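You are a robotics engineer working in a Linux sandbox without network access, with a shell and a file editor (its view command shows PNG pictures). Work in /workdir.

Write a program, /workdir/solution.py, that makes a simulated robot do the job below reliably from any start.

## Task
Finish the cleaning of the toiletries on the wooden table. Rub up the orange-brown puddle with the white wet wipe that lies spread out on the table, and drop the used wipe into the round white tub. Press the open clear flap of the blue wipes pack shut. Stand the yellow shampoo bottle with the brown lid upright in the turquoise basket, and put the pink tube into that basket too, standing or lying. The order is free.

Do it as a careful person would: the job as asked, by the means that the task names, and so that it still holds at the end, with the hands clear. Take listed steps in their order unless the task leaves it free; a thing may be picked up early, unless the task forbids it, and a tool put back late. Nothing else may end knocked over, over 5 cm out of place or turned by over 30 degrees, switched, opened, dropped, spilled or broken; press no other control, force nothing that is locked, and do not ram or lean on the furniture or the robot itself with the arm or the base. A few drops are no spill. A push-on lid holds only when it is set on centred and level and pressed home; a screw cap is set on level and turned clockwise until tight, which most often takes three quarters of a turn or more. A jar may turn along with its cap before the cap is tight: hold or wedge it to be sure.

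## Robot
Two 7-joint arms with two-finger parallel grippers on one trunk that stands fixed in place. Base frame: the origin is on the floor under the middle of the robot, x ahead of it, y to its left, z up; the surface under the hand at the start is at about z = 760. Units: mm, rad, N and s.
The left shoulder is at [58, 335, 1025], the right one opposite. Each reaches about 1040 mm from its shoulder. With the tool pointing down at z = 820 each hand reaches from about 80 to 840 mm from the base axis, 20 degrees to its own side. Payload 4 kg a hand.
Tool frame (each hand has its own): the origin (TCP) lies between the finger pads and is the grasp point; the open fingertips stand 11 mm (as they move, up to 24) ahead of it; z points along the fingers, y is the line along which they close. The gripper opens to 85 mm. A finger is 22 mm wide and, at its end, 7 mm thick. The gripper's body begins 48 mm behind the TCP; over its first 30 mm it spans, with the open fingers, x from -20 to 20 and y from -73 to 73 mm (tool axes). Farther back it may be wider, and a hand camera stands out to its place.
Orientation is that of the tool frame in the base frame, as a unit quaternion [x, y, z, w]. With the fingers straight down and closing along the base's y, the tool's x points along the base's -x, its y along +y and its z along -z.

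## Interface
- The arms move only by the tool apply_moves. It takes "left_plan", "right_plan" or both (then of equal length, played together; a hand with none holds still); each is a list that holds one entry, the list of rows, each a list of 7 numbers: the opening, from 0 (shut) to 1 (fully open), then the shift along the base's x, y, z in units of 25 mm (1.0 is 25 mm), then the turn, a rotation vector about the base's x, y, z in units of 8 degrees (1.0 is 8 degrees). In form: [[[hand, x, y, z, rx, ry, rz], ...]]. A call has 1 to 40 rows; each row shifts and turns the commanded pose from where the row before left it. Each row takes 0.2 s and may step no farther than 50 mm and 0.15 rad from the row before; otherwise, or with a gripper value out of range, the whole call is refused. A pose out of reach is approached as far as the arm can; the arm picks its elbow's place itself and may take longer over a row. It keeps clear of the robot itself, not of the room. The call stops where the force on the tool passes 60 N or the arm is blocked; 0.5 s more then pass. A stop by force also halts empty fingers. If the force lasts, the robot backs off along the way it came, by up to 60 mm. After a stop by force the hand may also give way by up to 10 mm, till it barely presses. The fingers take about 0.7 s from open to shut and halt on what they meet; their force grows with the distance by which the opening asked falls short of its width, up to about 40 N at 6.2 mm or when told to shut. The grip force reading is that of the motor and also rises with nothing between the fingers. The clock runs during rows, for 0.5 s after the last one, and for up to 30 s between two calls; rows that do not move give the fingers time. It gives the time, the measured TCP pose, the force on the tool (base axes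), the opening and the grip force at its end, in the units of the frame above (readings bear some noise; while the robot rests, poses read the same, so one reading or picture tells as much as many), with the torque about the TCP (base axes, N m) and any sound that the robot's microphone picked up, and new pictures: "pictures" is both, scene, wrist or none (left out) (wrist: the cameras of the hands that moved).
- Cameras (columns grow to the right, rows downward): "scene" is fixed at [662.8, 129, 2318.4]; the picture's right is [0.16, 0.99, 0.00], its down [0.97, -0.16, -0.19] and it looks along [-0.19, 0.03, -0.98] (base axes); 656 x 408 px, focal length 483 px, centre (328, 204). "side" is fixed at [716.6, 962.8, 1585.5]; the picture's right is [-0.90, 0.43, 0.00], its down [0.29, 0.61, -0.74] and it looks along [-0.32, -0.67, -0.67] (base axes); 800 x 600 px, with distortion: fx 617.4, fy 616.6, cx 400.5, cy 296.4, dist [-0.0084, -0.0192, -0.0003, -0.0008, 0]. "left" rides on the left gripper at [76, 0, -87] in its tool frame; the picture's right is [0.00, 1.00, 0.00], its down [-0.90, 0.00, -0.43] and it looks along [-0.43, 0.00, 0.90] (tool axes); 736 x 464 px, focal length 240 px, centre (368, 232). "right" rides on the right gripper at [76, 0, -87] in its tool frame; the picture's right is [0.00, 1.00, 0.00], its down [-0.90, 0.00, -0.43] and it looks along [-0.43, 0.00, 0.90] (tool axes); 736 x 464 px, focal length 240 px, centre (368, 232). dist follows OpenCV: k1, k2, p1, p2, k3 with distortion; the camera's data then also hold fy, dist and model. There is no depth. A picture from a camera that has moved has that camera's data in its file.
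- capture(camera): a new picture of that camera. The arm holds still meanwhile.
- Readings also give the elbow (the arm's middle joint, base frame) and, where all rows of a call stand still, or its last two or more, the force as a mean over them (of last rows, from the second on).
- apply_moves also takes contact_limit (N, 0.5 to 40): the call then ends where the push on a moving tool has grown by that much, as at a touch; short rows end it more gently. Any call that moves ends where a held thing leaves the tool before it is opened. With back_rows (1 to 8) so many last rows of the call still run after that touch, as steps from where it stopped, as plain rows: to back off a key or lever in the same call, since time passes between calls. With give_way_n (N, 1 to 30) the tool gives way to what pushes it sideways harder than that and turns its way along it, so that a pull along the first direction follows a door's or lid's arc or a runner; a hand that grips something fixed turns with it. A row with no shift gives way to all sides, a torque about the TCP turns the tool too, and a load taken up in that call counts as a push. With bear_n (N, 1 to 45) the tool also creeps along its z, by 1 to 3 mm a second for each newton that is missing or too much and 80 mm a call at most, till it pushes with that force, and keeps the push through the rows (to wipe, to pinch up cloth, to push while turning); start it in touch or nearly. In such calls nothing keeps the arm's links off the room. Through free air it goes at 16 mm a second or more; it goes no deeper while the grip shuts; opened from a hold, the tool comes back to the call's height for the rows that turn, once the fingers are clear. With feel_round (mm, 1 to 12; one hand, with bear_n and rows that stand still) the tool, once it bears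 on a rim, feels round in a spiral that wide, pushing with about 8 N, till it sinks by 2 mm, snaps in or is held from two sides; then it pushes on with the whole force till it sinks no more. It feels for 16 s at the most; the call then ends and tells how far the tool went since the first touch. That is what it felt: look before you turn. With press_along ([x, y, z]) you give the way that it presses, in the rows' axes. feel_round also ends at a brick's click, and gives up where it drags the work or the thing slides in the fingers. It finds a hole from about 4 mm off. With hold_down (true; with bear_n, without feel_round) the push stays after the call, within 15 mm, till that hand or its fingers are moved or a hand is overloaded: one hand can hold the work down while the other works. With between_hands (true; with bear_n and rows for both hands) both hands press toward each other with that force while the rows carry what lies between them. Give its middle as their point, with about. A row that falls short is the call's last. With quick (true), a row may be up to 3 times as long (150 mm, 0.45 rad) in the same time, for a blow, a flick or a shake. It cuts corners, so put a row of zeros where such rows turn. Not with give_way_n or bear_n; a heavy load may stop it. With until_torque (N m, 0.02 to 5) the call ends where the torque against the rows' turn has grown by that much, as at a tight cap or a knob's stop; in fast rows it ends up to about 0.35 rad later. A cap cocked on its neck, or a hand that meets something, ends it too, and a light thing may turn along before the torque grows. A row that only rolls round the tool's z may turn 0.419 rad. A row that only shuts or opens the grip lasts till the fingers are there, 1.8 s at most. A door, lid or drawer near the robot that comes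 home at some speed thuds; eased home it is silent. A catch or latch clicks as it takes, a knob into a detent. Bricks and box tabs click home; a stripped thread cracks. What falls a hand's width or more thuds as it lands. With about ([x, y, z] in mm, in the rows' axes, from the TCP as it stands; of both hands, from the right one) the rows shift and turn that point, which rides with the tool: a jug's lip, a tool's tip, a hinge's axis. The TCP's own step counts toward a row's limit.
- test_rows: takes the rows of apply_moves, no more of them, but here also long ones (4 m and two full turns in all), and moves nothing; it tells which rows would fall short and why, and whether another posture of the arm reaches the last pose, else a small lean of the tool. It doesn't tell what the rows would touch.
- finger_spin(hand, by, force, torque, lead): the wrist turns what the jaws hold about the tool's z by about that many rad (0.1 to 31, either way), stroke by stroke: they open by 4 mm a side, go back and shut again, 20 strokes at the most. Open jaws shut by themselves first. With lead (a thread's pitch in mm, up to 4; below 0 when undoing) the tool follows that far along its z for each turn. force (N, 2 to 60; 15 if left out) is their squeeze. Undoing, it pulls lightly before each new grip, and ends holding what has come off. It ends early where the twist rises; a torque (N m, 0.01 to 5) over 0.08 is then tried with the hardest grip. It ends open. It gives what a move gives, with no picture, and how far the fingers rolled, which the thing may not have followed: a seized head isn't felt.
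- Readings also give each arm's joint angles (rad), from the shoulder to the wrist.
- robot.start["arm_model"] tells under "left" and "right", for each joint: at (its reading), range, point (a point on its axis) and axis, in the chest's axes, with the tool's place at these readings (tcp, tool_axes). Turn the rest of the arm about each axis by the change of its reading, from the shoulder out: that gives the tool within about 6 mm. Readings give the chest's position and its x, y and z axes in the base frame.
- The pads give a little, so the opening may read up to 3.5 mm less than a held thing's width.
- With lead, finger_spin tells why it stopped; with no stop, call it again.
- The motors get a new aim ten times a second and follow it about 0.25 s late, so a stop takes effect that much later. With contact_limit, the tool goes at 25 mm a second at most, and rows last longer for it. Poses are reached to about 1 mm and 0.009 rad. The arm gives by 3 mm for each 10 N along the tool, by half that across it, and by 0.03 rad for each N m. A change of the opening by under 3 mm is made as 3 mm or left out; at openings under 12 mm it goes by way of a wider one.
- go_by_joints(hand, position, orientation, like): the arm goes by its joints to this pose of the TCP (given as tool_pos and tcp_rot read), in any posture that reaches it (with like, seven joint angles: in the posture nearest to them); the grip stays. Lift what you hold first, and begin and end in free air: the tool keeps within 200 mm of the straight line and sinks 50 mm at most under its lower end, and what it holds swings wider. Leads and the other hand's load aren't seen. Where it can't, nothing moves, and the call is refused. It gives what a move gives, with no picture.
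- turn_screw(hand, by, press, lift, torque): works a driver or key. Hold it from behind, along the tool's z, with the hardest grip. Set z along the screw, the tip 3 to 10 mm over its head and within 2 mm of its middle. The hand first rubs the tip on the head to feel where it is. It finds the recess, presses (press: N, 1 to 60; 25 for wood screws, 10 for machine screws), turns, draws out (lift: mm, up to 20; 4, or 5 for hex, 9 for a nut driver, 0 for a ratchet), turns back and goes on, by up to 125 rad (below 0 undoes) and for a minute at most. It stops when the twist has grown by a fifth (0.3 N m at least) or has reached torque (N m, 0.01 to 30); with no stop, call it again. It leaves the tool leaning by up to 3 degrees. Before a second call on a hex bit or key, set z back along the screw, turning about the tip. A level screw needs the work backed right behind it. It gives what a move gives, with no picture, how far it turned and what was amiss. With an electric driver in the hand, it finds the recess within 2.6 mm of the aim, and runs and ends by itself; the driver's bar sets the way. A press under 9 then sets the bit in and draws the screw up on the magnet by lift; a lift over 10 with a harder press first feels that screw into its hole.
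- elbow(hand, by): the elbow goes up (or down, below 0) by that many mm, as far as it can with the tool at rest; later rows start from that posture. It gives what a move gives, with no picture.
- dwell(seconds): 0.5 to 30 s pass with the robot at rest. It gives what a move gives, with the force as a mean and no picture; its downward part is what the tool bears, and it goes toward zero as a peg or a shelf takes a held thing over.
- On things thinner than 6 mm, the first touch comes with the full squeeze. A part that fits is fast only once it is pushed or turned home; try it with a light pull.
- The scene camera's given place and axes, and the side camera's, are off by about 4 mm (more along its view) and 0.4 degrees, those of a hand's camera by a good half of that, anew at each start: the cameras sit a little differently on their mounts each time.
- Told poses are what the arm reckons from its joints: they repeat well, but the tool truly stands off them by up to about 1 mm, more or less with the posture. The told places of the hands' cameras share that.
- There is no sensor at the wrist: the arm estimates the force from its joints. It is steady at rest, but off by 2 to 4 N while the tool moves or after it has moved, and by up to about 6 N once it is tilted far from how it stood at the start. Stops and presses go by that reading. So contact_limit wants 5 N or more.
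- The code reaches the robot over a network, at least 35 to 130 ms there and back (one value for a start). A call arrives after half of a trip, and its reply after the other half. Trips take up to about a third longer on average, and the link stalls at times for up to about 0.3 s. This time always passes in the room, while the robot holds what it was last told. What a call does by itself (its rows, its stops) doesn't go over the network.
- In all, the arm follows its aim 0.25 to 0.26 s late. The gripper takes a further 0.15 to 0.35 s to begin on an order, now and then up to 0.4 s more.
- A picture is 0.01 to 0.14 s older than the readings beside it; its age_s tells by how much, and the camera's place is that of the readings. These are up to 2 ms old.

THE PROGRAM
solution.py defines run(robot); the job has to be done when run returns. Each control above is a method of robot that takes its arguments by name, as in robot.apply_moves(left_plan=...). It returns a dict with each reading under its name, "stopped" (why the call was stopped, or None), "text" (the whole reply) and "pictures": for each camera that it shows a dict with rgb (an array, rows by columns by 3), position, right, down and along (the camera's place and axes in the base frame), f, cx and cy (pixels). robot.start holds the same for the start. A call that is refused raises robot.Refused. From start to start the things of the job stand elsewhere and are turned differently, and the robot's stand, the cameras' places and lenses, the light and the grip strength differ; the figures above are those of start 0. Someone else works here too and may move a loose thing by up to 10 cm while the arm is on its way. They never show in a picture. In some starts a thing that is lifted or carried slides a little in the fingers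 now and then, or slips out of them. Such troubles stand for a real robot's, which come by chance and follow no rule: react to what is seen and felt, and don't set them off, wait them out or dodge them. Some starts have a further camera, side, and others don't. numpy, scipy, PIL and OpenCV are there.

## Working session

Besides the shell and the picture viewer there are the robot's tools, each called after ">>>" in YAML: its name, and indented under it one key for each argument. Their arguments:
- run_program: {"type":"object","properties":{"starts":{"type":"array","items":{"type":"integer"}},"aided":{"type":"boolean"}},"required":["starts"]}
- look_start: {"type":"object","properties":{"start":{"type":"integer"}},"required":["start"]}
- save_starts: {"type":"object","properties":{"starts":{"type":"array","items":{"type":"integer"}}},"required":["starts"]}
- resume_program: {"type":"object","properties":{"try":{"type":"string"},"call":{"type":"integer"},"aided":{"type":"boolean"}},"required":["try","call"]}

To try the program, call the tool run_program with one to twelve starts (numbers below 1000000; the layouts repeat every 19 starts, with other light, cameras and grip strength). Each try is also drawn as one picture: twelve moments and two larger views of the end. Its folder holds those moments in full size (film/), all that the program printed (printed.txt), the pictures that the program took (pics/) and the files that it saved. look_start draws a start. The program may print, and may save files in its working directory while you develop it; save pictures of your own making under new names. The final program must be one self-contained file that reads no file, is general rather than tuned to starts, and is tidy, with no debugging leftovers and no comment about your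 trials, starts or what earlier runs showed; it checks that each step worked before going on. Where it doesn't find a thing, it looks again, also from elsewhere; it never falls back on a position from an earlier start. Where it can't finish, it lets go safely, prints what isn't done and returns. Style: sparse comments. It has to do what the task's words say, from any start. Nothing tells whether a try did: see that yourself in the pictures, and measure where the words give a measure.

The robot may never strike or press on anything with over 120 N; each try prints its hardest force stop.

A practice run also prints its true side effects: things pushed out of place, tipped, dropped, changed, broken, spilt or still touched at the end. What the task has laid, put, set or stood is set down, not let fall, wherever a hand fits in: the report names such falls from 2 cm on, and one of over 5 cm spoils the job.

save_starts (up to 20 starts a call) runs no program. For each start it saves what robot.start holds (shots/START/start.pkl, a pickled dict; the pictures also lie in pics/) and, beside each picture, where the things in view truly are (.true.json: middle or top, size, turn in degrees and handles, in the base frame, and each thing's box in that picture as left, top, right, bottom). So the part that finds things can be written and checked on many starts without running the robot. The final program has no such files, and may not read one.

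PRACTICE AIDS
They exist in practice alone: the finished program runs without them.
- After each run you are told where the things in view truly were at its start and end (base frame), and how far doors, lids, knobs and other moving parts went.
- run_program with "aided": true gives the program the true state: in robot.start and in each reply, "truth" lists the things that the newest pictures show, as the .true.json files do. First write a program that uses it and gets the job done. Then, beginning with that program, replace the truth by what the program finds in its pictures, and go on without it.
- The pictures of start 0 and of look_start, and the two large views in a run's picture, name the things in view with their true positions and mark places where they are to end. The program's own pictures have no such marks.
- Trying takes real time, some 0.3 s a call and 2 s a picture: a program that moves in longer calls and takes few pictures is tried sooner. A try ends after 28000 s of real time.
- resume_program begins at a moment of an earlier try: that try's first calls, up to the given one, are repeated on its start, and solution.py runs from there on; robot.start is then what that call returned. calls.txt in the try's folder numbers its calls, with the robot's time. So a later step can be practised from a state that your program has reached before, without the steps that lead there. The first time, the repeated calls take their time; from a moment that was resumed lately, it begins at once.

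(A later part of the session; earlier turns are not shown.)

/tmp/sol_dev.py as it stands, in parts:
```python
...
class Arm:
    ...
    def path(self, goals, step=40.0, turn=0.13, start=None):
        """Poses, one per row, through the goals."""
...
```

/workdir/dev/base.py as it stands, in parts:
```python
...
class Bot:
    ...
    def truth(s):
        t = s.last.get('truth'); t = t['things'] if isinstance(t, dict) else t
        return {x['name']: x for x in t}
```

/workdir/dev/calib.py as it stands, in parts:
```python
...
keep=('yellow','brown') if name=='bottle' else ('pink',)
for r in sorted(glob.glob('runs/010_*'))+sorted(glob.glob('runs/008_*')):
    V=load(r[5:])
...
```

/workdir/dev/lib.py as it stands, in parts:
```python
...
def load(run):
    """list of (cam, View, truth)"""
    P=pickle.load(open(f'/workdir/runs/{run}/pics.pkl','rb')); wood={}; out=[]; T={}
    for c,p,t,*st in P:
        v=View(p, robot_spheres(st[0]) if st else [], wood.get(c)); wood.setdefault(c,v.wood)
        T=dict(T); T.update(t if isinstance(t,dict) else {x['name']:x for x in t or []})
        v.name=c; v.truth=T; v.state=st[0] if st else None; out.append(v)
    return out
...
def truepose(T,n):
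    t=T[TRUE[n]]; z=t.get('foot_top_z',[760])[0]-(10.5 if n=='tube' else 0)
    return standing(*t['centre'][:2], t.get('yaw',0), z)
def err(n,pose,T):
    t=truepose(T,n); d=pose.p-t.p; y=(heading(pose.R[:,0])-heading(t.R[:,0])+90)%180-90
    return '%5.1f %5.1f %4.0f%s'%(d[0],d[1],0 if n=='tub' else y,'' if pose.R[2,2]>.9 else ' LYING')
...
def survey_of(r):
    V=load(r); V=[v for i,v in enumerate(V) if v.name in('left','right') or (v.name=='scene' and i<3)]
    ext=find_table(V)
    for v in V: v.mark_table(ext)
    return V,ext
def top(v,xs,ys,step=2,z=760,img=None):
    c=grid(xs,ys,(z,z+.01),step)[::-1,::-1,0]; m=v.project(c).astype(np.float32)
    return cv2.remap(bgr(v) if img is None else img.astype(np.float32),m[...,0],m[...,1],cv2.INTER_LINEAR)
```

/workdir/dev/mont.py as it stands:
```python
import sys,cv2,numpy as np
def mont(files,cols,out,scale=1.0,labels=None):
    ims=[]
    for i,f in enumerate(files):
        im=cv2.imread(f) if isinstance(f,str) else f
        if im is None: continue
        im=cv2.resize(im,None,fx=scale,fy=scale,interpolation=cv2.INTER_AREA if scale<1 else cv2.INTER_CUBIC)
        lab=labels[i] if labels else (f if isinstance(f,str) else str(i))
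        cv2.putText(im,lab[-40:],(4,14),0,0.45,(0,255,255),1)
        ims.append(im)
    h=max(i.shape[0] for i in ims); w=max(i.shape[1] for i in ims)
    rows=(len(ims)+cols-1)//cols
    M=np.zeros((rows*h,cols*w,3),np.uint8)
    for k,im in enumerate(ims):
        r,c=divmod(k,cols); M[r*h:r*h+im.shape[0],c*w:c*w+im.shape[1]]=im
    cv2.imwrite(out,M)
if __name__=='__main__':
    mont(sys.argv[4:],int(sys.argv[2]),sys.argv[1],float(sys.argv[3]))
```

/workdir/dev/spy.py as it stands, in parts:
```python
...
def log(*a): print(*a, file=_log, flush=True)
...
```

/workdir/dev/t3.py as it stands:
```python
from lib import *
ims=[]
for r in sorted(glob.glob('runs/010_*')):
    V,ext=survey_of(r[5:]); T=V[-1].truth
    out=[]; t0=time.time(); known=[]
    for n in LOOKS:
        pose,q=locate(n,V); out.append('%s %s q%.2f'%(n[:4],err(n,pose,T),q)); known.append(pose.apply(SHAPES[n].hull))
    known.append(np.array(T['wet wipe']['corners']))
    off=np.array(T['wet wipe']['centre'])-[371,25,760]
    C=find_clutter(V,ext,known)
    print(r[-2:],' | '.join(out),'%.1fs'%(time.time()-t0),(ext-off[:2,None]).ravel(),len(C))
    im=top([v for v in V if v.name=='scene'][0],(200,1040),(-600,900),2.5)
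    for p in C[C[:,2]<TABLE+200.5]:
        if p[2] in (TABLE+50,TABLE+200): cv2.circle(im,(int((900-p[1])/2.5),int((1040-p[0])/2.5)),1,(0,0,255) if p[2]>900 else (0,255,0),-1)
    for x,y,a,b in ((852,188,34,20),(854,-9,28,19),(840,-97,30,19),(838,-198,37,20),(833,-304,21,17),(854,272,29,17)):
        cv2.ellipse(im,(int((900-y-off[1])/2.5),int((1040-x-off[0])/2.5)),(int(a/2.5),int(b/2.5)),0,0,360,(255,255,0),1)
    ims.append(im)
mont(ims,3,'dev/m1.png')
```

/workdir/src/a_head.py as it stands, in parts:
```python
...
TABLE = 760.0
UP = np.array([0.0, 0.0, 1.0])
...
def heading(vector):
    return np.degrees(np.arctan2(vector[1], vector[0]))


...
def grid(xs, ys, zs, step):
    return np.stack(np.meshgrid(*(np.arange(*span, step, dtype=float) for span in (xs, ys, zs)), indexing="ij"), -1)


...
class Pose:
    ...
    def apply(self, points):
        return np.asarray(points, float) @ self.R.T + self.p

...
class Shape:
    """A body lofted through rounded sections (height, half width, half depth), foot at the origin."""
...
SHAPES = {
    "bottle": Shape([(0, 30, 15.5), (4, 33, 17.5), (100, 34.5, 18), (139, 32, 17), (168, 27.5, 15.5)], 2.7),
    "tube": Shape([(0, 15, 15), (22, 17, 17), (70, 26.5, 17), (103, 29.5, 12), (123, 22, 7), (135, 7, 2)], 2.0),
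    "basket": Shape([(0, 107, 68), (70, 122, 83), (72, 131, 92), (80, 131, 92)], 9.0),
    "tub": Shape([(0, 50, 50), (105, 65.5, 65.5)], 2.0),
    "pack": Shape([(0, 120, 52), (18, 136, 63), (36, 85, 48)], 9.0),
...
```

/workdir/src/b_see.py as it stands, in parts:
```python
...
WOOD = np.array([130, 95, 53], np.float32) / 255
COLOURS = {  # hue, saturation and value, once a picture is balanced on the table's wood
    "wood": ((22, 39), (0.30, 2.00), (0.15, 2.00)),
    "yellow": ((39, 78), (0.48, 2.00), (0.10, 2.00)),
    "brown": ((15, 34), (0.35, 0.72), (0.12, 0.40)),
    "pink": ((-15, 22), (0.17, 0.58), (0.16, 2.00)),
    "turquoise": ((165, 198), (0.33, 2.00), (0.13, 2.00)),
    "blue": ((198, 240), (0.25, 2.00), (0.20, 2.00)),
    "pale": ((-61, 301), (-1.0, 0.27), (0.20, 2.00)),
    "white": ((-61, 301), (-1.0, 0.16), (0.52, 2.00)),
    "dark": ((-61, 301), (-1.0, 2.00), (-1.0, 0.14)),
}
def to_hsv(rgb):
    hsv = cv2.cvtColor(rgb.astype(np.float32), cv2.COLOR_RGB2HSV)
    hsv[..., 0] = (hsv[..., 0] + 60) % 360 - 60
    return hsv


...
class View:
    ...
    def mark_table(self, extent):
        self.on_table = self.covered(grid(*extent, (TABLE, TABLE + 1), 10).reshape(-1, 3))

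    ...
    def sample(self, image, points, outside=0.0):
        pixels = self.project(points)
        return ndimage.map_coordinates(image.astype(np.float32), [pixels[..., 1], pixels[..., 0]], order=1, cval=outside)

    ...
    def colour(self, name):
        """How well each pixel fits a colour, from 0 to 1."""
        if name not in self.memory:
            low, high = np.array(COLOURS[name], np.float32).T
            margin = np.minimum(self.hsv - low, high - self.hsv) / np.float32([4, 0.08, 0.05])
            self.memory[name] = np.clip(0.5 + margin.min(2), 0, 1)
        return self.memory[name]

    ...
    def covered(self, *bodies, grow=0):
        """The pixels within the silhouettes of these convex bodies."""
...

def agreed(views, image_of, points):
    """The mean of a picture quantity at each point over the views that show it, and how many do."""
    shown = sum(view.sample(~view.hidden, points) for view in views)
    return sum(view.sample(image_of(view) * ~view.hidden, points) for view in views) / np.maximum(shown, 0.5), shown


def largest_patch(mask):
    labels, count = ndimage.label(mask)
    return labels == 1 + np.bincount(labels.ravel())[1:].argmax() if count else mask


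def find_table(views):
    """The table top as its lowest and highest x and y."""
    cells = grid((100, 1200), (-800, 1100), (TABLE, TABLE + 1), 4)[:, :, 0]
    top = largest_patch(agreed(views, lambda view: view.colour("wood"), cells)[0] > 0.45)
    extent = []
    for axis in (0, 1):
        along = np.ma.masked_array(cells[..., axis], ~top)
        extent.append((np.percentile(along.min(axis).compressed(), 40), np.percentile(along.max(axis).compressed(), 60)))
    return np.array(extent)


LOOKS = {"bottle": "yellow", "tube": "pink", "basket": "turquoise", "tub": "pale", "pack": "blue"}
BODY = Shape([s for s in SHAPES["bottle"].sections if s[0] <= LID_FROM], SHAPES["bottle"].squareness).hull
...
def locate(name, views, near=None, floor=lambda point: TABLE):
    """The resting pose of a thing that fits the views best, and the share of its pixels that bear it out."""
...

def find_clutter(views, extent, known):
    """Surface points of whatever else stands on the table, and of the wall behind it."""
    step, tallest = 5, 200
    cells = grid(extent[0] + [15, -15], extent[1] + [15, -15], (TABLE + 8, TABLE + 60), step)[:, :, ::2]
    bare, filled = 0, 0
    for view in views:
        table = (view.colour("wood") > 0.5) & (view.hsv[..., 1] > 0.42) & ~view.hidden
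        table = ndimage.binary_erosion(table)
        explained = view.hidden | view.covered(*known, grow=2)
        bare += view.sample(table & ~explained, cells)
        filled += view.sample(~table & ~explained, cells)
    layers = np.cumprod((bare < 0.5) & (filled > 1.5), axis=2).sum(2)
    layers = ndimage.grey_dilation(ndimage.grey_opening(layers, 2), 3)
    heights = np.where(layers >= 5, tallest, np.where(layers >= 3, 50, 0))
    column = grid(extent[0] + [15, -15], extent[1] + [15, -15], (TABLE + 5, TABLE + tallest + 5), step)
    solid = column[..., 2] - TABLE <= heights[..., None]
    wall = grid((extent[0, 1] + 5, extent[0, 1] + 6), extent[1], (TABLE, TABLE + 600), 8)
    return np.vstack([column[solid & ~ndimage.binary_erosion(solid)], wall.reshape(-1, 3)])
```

View /workdir/dev/m1.png

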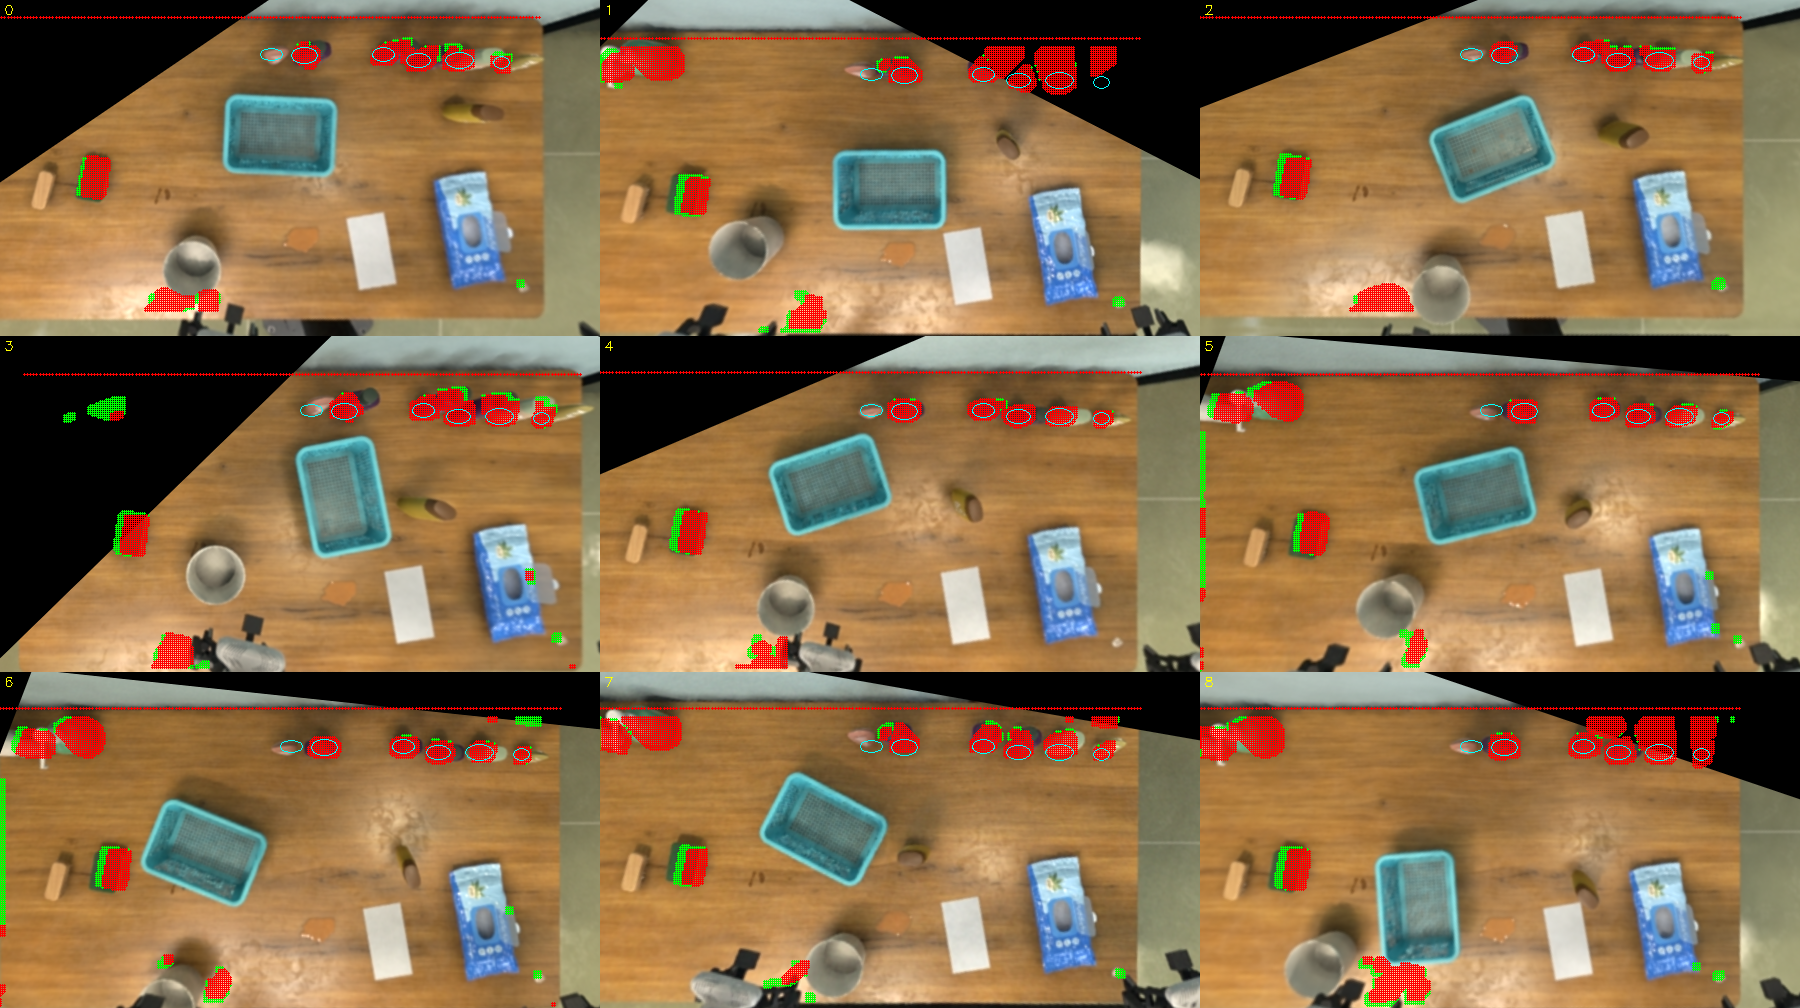

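```bash
cd /workdir && python - <<'E'
s=open('src/a_head.py').read()
s=s.replace('''    "basket": Shape(''','''    "lotion": Shape([(0, 31, 18), (120, 34, 20), (140, 31, 19), (150, 17, 17), (181, 17, 17)], 3.0),
    "basket": Shape(''')
open('src/a_head.py','w').write(s)
s=open('src/b_see.py').read()
s=s.replace('''    "turquoise": (''','''    "purple": ((-85, -20), (0.30, 2.00), (0.06, 2.00)),
    "turquoise": (''').replace("(-61, 301)","(-99, 299)").replace("(hsv[..., 0] + 60) % 360 - 60","(hsv[..., 0] + 95) % 360 - 95")
s=s.replace('"tube": "pink", ','"tube": "pink", "lotion": "purple", ')
s=s.replace('''    "dark": (''','''    "glare": ((15, 45), (0.12, 0.50), (0.58, 2.00)),
    "dark": (''')
a=s.index('def find_clutter')
s=s[:a]+'''def find_clutter(views, extent, known):
    """Surface points of whatever else stands on the table, and of the wall behind it."""
    cells = grid(*(extent + [15, -15]), (TABLE + 8, TABLE + 200), 5)
    probes = cells[:, :, :16:2]
    bare, filled = 0, 0
    for view in views:
        wood = view.colour("wood") > 0.5
        telling = ~(view.hidden | view.covered(*known, grow=2) | (view.colour("glare") > 0.5))
        bare += view.sample(ndimage.binary_erosion(wood & (view.hsv[..., 1] > 0.42)) & telling, probes)
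        filled += view.sample(~wood & telling, probes)
    layers = np.cumprod((bare < 0.5) & (filled > 1.5), axis=2).sum(2)
    layers = ndimage.grey_dilation(ndimage.grey_opening(layers, 2), 3)
    heights = np.select([layers == probes.shape[2], layers >= 3], [np.inf, 10 * layers], 0)
    solid = cells[..., 2] - TABLE <= heights[..., None]
    wall = grid(extent[0, 1] + [3, 4], extent[1], (TABLE, TABLE + 600), 8)
    return np.vstack([cells[solid & ~ndimage.binary_erosion(solid)], wall.reshape(-1, 3)])
'''
open('src/b_see.py','w').write(s)
s=open('dev/t3.py').read()
s=s.replace("""        pose,q=locate(n,V); out.append(""","""        if n=='lotion':
            pose,q=locate(n,V,truepose(T,'tube').p); out=['%s %.0f q%.2f'%((pose.p-truepose(T,'tube').p-[-2,-84,0]).round(),heading(pose.R[:,0]),q)]; known.append(pose.apply(SHAPES[n].hull)); continue
        pose,q=locate(n,V); [].append(""")
s=s.replace("if p[2] in (TABLE+50,TABLE+200)","if p[2] in (TABLE+8,TABLE+198)")
open('dev/t3.py','w').write(s)
E
python dev/t3.py; cat > dev/t5.py <<'E'
from lib import *
ims=[]
for r in ('010_start27','010_start28','010_start33','010_start36','010_start37'):
    V,ext=survey_of(r); off=np.array(V[-1].truth['wet wipe']['centre'])-[371,25,760]
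    xs,ys=np.array([250,560])+off[0],np.array([50,340])+off[1]
    row=[]
    for v in V[:3]:
        L=np.log(v.rgb+.02); f=(L[...,0]-L[...,1])+.45*(L[...,2]-L[...,1])
        F=top(v,xs,ys,1.5,img=f); F=cv2.GaussianBlur(F,(0,0),1.5); F=F-np.median(F)
        ims+=[top(v,xs,ys,1.5),cv2.applyColorMap(np.uint8(np.clip(F*1600+80,0,255)),cv2.COLORMAP_JET)]
mont(ims,6,'dev/m2.png')
a,b=cv2.imread('dev/m1.png'),cv2.imread('dev/m2.png'); a=cv2.resize(a,(b.shape[1],a.shape[0]*b.shape[1]//a.shape[1]),interpolation=cv2.INTER_AREA); cv2.imwrite('dev/m2.png',np.vstack([a,b]))
E
python dev/t5.py
```

```text
27 [-2.  4.  0.] 96 q0.60 3.1s [ 198.  942. -398. 1002.] 20098
28 [-5. -0.  0.] 97 q0.56 2.9s [ 196.  940. -398. 1146.] 26890
31 [-2.  2.  0.] 99 q0.72 2.9s [ 198.  942. -402.  998.] 22328
32 [ 1. -2.  0.] 94 q0.56 3.0s [ 196.  940. -402.  994.] 24233
33 [3. 1. 0.] 95 q0.64 3.2s [ 196.  944. -402. 1010.] 20410
34 [2. 3. 0.] 91 q0.57 3.1s [ 188.   940.  -396.  1139.2] 30427
35 [-0.  0.  0.] 94 q0.67 3.4s [ 192.  944. -400. 1144.] 30486
36 [-4. -1.  0.] 94 q0.59 3.1s [ 196.   944.  -402.  1124.4] 29213
37 [-4.  0.  0.] 91 q0.59 3.2s [ 192.  944. -398. 1146.] 30192
```

View /workdir/dev/m2.png

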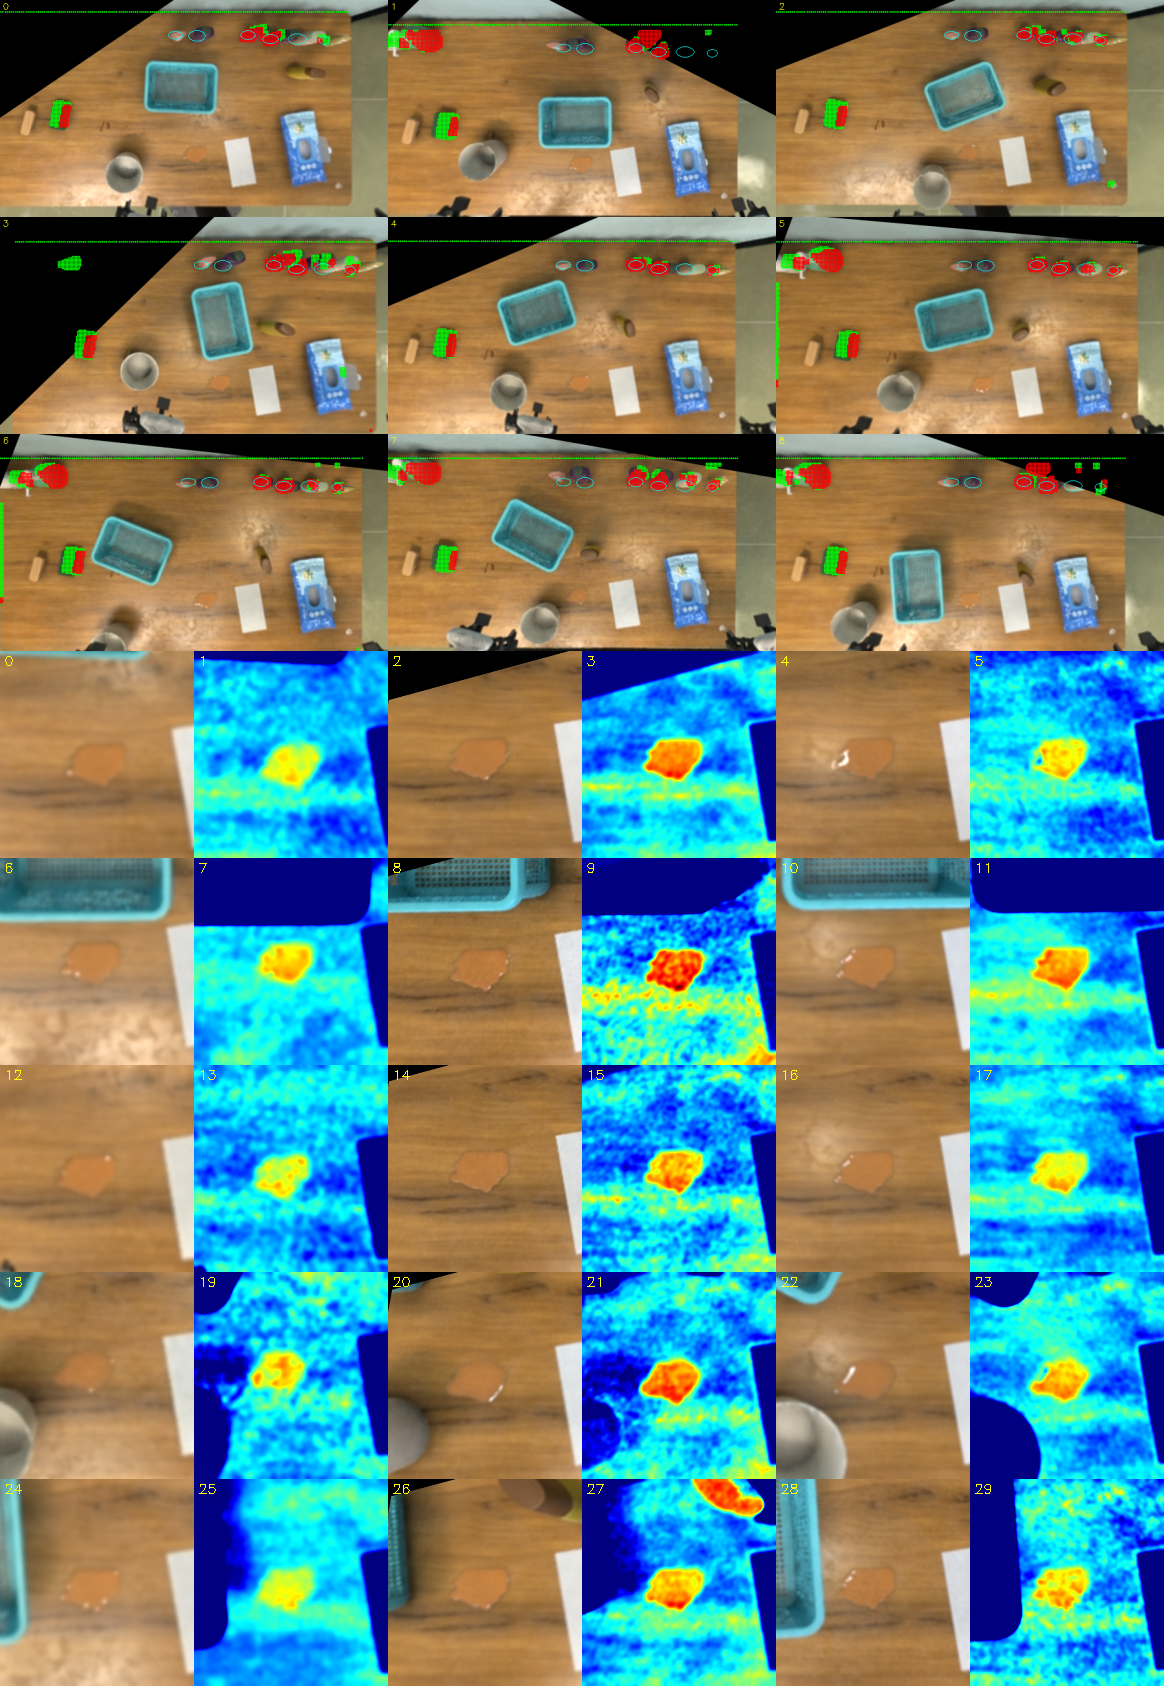

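```bash
cd /workdir && python - <<'E'
s=open('src/b_see.py').read()
s=s.replace('''    "glare": ((15, 45), (0.12, 0.50), (0.58, 2.00)),\n''','')
s=s.replace('''% 360 - 95
''','''% 360 - 95
    hsv[..., 1] *= np.maximum(1, hsv[..., 2] / 0.55)  # glare adds white but leaves the chroma
''')
s=s.replace('"wood": ((22, 39), (0.30, 2.00)','"wood": ((22, 39), (0.40, 2.00)')
s=s.replace('"pink": ((-15, 22), (0.17, 0.58)','"pink": ((-15, 22), (0.17, 0.60)')
s=s.replace('"white": ((-99, 299), (-1.0, 0.16)','"white": ((-99, 299), (-1.0, 0.20)')
s=s.replace('''~(view.hidden | view.covered(*known, grow=2) | (view.colour("glare") > 0.5))''','''~(view.hidden | view.covered(*known, grow=2))''')
s=s.replace("ndimage.binary_erosion(wood & (view.hsv[..., 1] > 0.42)) & telling","ndimage.binary_erosion(wood) & telling")
a=s.index('def agreed'); b=s.index('def largest_patch')
s=s[:a]+'''def table_cells(xs, ys, step):
    return grid(xs, ys, (TABLE, TABLE + 1), step)[:, :, 0]


def agreed(views, colour, cells, known=()):
    """How well each cell fits a colour, over the views in which nothing known hides it."""
    fits, shown = 0, 0
    for view in views:
        clear = ~(view.hidden | view.covered(*known, grow=1))
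        fits += view.sample(view.colour(colour) * clear, cells)
        shown += view.sample(clear, cells)
    return fits / np.maximum(shown, 1)


'''+s[b:]
s=s.replace('''    cells = grid((100, 1200), (-800, 1100), (TABLE, TABLE + 1), 4)[:, :, 0]
    top = largest_patch(agreed(views, lambda view: view.colour("wood"), cells)[0] > 0.45)''','''    cells = table_cells((100, 1200), (-800, 1100), 4)
    top = largest_patch(agreed(views, "wood", cells) > 0.45)''')
s=s.replace("self.covered(grid(*extent, (TABLE, TABLE + 1), 10).reshape(-1, 3))","self.covered(table_cells(*extent, 10).reshape(-1, 3))")
s+='''

def find_wipe(views, extent, known):
    """The points of the table that the wipe covers."""
    cells = table_cells(*extent, 3)
    white = ndimage.binary_opening(agreed(views, "white", cells + UP, known) > 0.55, iterations=2)
    patch = cells[largest_patch(white)]
    return patch if len(patch) * 9 > 900 else None


def stain_map(views, cells, known):
    """How much more orange than the wood around it each cell is."""
    total, shown = 0, 0
    for view in views:
        red, green, blue = np.log(view.rgb + 0.02).transpose(2, 0, 1)
        bare = (view.colour("wood") > 0.5) & ~(view.hidden | view.covered(*known, grow=3))
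        weight = view.sample(ndimage.binary_erosion(bare), cells)
        if weight.sum() > 100:
            orange = view.sample(1.1 * red - 1.45 * green + 0.45 * blue, cells)
            orange = np.where(weight > 0.5, orange - np.median(orange[weight > 0.5]), 0)
            around = (cv2.medianBlur(np.uint8(np.clip(128 + 600 * orange, 0, 255)), 61) - 128.0) / 600
            weight *= view.focal[0] / np.linalg.norm(cells - view.position, axis=2) / 0.4
            total, shown = total + weight * (orange - around), shown + weight
    return ndimage.gaussian_filter(total / np.maximum(shown, 1) * np.ones(cells.shape[:2]), 1)


def find_puddle(views, extent, known):
    """The points of the table that the puddle covers."""
    cells = table_cells(*extent, 3)
    stain = stain_map(views, cells, known)
    core = largest_patch(ndimage.binary_opening(stain > 0.04, iterations=3))
    if core.sum() * 9 < 500:
        return None
    return cells[ndimage.binary_dilation(core, iterations=4, mask=stain > 0.4 * np.median(stain[core]))]
'''
open('src/b_see.py','w').write(s)
E
cat > dev/t3.py <<'E'
from lib import *
ims=[]
for r in sorted(glob.glob('runs/010_*')):
    V,ext=survey_of(r[5:]); T=V[-1].truth
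    out=[]; t0=time.time(); known=[]
    for n in LOOKS:
        pose,q=locate(n,V,truepose(T,'tube').p if n=='lotion' else None); known.append(pose.apply(SHAPES[n].hull))
        if n!='lotion': out.append('%s %s q%.2f'%(n[:2],err(n,pose,T),q))
    w=find_wipe(V,ext,known); known.append(w)
    off=np.array(T['wet wipe']['centre'])-[371,25,760]
    C=find_clutter(V,ext,known); pud=find_puddle(V,ext,known)
    print(r[-2:],'|'.join(out).replace('  ',' '),'%.1fs'%(time.time()-t0),(w.mean(0)-off)[:2].round(),(pud.mean(0)-off)[:2].round(),len(pud)*9)
    cells=table_cells((200,1040),(-600,900),3); st=stain_map(V,cells,known)[::-1,::-1]
    im=cv2.applyColorMap(np.uint8(np.clip(st*2500+40,0,255)),cv2.COLORMAP_BONE)
    for p in C:
        if p[2] in (TABLE+8,TABLE+198): cv2.circle(im,(int((900-p[1])/3),int((1040-p[0])/3)),1,(0,0,255) if p[2]>900 else (0,255,0),-1)
    cv2.polylines(im,[cv2.convexHull(np.int32(np.c_[(897-pud[:,1])/3,(1037-pud[:,0])/3]))],True,(0,255,255),1)
    for x,y,a,b in ((852,188,34,20),(854,-9,28,19),(840,-97,30,19),(838,-198,37,20),(833,-304,21,17),(854,272,29,17)):
        cv2.ellipse(im,(int((900-y-off[1])/3),int((1040-x-off[0])/3)),(int(a/3),int(b/3)),0,0,360,(255,255,0),1)
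    ims.append(im)
mont(ims,3,'dev/m1.png')
E
python dev/t3.py
```

```text
27 bo  0.4  4.0  -2 q0.77|tu  0.6  2.6  -3 q0.76|ba -0.6  1.4  0 q0.91|tu  0.9  0.1  0 q0.88|pa -1.3  4.1  -0 q0.91 3.4s [369.  31.] [249. 402.] 8433
28 bo -2.9 -0.3  -3 q0.79|tu -2.9 -0.8  -3 q0.83|ba -4.0 -0.3  -1 q0.95|tu -2.1 -1.7  0 q0.90|pa -2.0  1.6  0 q0.91 3.5s [368.  29.] [398. 200.] 4446
31 bo -0.6  1.0  -3 q0.89|tu -0.4  1.8  -2 q0.80|ba -2.3  1.3  0 q0.87|tu -1.9  0.9  0 q0.94|pa -3.1  0.8  0 q0.91 3.1s [367.  29.] [398. 207.] 4563
32 bo -0.0 -3.0  -3 q0.86|tu  2.8 -2.8  0 q0.82|ba -1.3 -0.6  0 q0.91|tu -2.7  0.4  0 q0.96|pa -1.5 -0.1  -0 q0.96 3.3s [369.  29.] [400. 201.] 4230
33 bo  2.0  0.1  -1 q0.86|tu  3.9  1.6  -4 q0.76|ba  0.8  2.4  0 q0.96|tu  2.1  2.0  0 q0.96|pa  1.8  0.6  0 q0.89 3.0s [371.  33.] [230. 510.] 7299
34 bo  0.5  2.8  0 q0.81|tu  2.9  2.7  -1 q0.75|ba  0.1  2.8  1 q0.90|tu  0.2  1.1  0 q0.93|pa  0.6  1.1  -0 q0.95 3.5s [371.  32.] [400. 203.] 4230
35 bo  1.9  1.8  -0 q0.89|tu  1.4 -1.4  3 q0.80|ba -0.5 -1.8  -0 q0.94|tu -3.2  3.3  0 q0.47|pa  2.0  1.3  0 q0.93 3.8s [372.  32.] [402. 203.] 4293
36 bo -0.1 -1.8  -3 q0.73|tu -1.0 -2.2  -1 q0.75|ba -1.5 -2.3  0 q0.88|tu -1.2 -3.7  0 q0.94|pa -2.0 -1.5  0 q0.93 3.3s [368.  27.] [401. 206.] 4500
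37 bo -2.9  0.0  1 q0.88|tu -2.6 -1.4  -2 q0.87|ba -1.6 -1.2  0 q0.86|tu -0.4 -2.0  0 q0.92|pa -3.5  1.6  -0 q0.76 3.3s [368.  29.] [258. 493.] 22077
```

View /workdir/dev/m1.png

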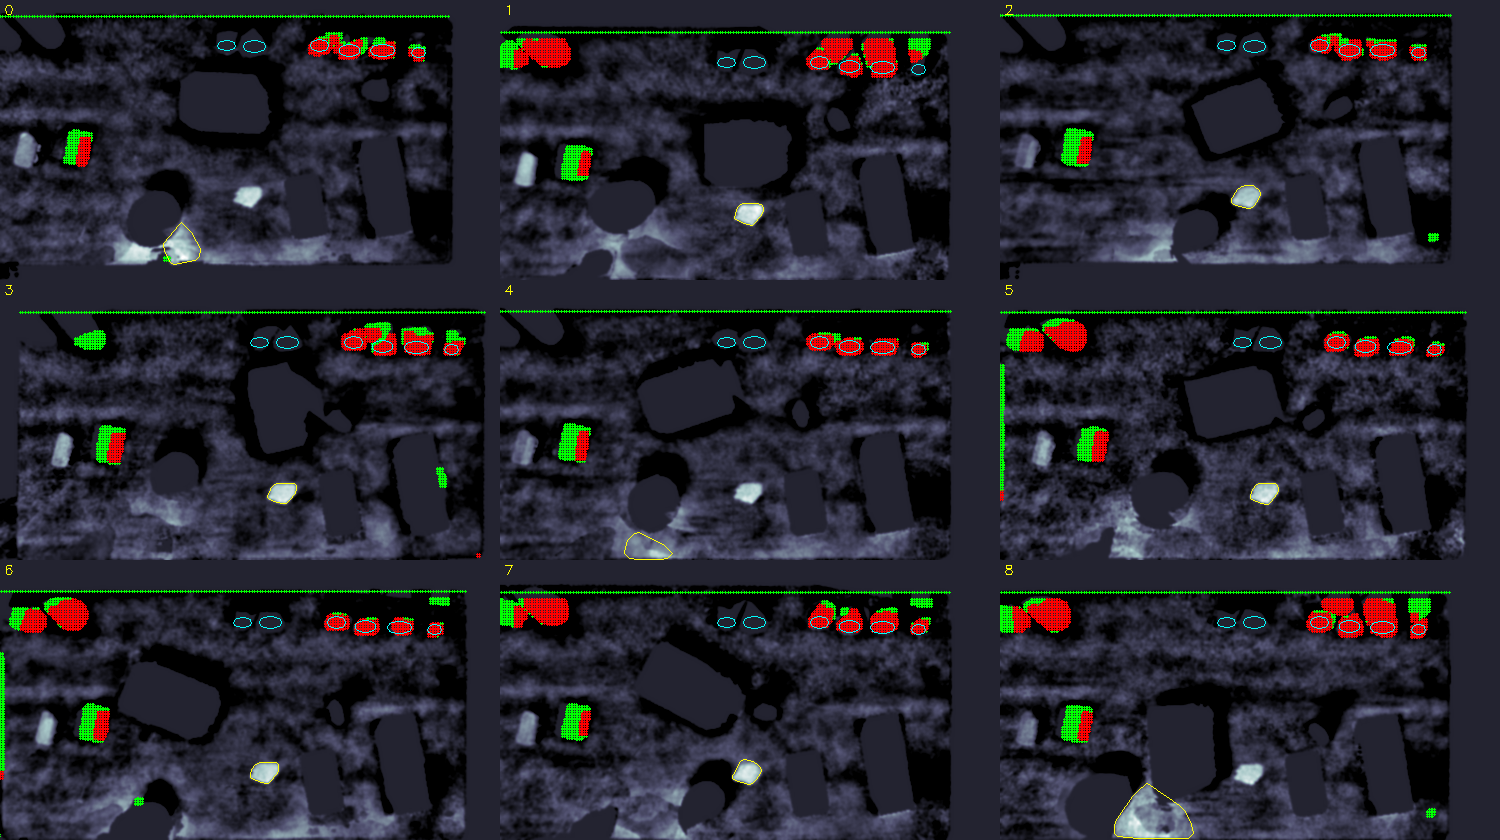

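```bash
cd /workdir && python - <<'E'
s=open('src/b_see.py').read()
s=s.replace('''bare = (view.colour("wood") > 0.5) & ~(view.hidden | view.covered(*known, grow=3))''','''matt = blue - green < np.log(WOOD[2] / WOOD[1]) + 0.16
        bare = (view.colour("wood") > 0.5) & matt & ~(view.hidden | view.covered(*known, grow=3))''')
s=s.replace("1.1 * red - 1.45 * green + 0.45 * blue","1.08 * red - 1.2 * green + 0.2 * blue")
open('src/b_see.py','w').write(s)
E
python dev/t3.py | cut -c1-3,120-
```

```text
27 s [369.  31.] [401. 201.] 4059
28 s [368.  29.] [398. 201.] 3861
31  [367.  29.] [399. 206.] 4005
32  [369.  29.] [401. 201.] 3933
33  [371.  33.] [402. 202.] 3951
34  [371.  32.] [402. 204.] 3978
35  [372.  32.] [403. 203.] 4041
36  [368.  27.] [402. 206.] 4167
37  [368.  29.] [400. 200.] 3807
```

View /workdir/dev/m1.png

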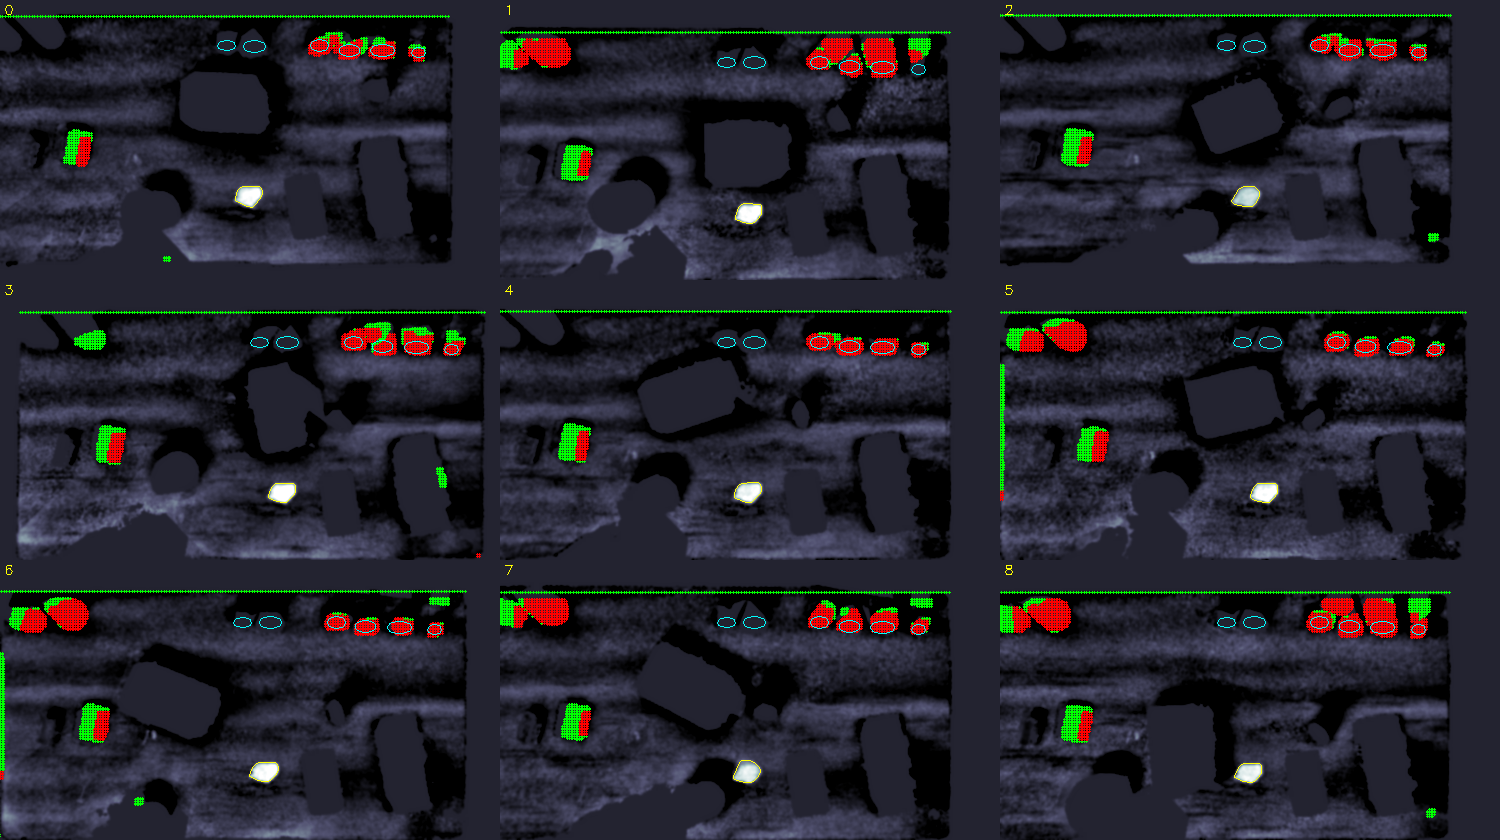

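```bash
cd /workdir && cat dev/e3.py | head -40; python - <<'E'
import sys,pickle; sys.path[:0]=['dev']
from mont import mont
ims=[]
for r in ('005_start0','003_start0'):
    P=pickle.load(open(f'runs/{r}/pics.pkl','rb'))
    print([x[0] for x in P])
    ims+=[x[1]['rgb'][:,:,::-1].copy() for x in P if x[0] in ('left','right')][:6]
mont(ims,4,'dev/m1.png',0.55)
E
```

```text
def run(robot):
    b = Bot(robot)
    T = b.truth()
    def turn(h, p, az0, az1, tilt0=0, tilt1=0, n=24):
        p0 = b.pos(h); R0 = b.rot(h); rows=[]
        for k in range(1, n+1):
            R = frame(az0+(az1-az0)*k/n, tilt0+(tilt1-tilt0)*k/n)
            rows.append([b.grip[h], *((np.array(p)-p0)/n/25), *(np.degrees(Rot.from_matrix(R@R0.T).as_rotvec())/8)]); R0=R
        b.play(h, rows); b.show(h,'turn')
    turn('right', [560,-130,1000], 180, 0)
    turn('left', [560,100,1030], 180, 270, 0, 75, n=16)
    b.shot('left')
    turn('right', [560,-130,1000], 0, -90, n=13)
    b.shot('left')
    b.hand('right', 55); b.shot('left')
    b.hand('right', 0); b.shot('left')
    turn('left', [450,300,1100], 270, 360, 75, 0, n=16)
    f = T['wipes pack flap']
    P = np.array(f['pivot']); ax = np.array(f['axis']); ax/=np.linalg.norm(ax)
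    u = np.cross([0,0,1], ax)
    az = np.degrees(np.arctan2(ax[1], ax[0]))
    R = frame(az, 0)
    def at(s, h): return P + u*s + [0,0,h+24]
    b.move('right', at(-60, 160), R)
    b.move('right', at(-60, 35), R, step=25); b.shot('right')
    for s,h in ((-10,35),(10,35),(30,28),(45,15)):
        b.move('right', at(s,h), R, step=8); b.shot('right'); print(b.truth()['wipes pack flap'], b.truth()['wipes pack']['centre'])
    rep=b.move('right', at(50,-8), R, step=3, contact_limit=6); print(rep['text'][:200], [l for l in rep['text'].split('\n') if 'sound' in l or 'click' in l])
    b.shot('right'); print(b.truth()['wipes pack flap'])
    for F in (10,20,35):
        rep = b.play('right', [[0,0,0,0,0,0,0]]*5, bear_n=F); b.show('right','bear'); print([k for k in rep.keys() if 'left' not in k and 'right' not in k],[l for l in rep['text'].split('\n') if 'sound' in l or 'click' in l])
        b.shot('right'); print(b.truth()['wipes pack flap'])
    b.move('right', at(50,120), R); b.hand('right',85); b.shot('right'); print(b.truth()['wipes pack flap'])
    pickle.dump(b.pics, open('pics.pkl','wb'))
['left', 'left', 'left', 'left', 'right', 'right', 'right', 'right', 'right', 'right', 'right', 'right', 'right', 'right']
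['left', 'left', 'scene', 'left', 'side', 'scene', 'left', 'side', 'scene', 'left', 'side', 'scene', 'left', 'side', 'scene']
```

```bash
cd /workdir && python - <<'E'
import sys,pickle; sys.path[:0]=['dev']
from mont import mont
A=pickle.load(open(f'runs/005_start0/pics.pkl','rb')); B=pickle.load(open(f'runs/003_start0/pics.pkl','rb'))
f=lambda x:x[1]['rgb'][:,:,::-1].copy()
mont([f(A[4]),f(A[-1]),f(B[6]),f(B[12]),f(B[7])[100:564,:736],f(B[13])[100:564,:736]],2,'dev/m1.png',0.8)
E
```

```text
(no output)
```

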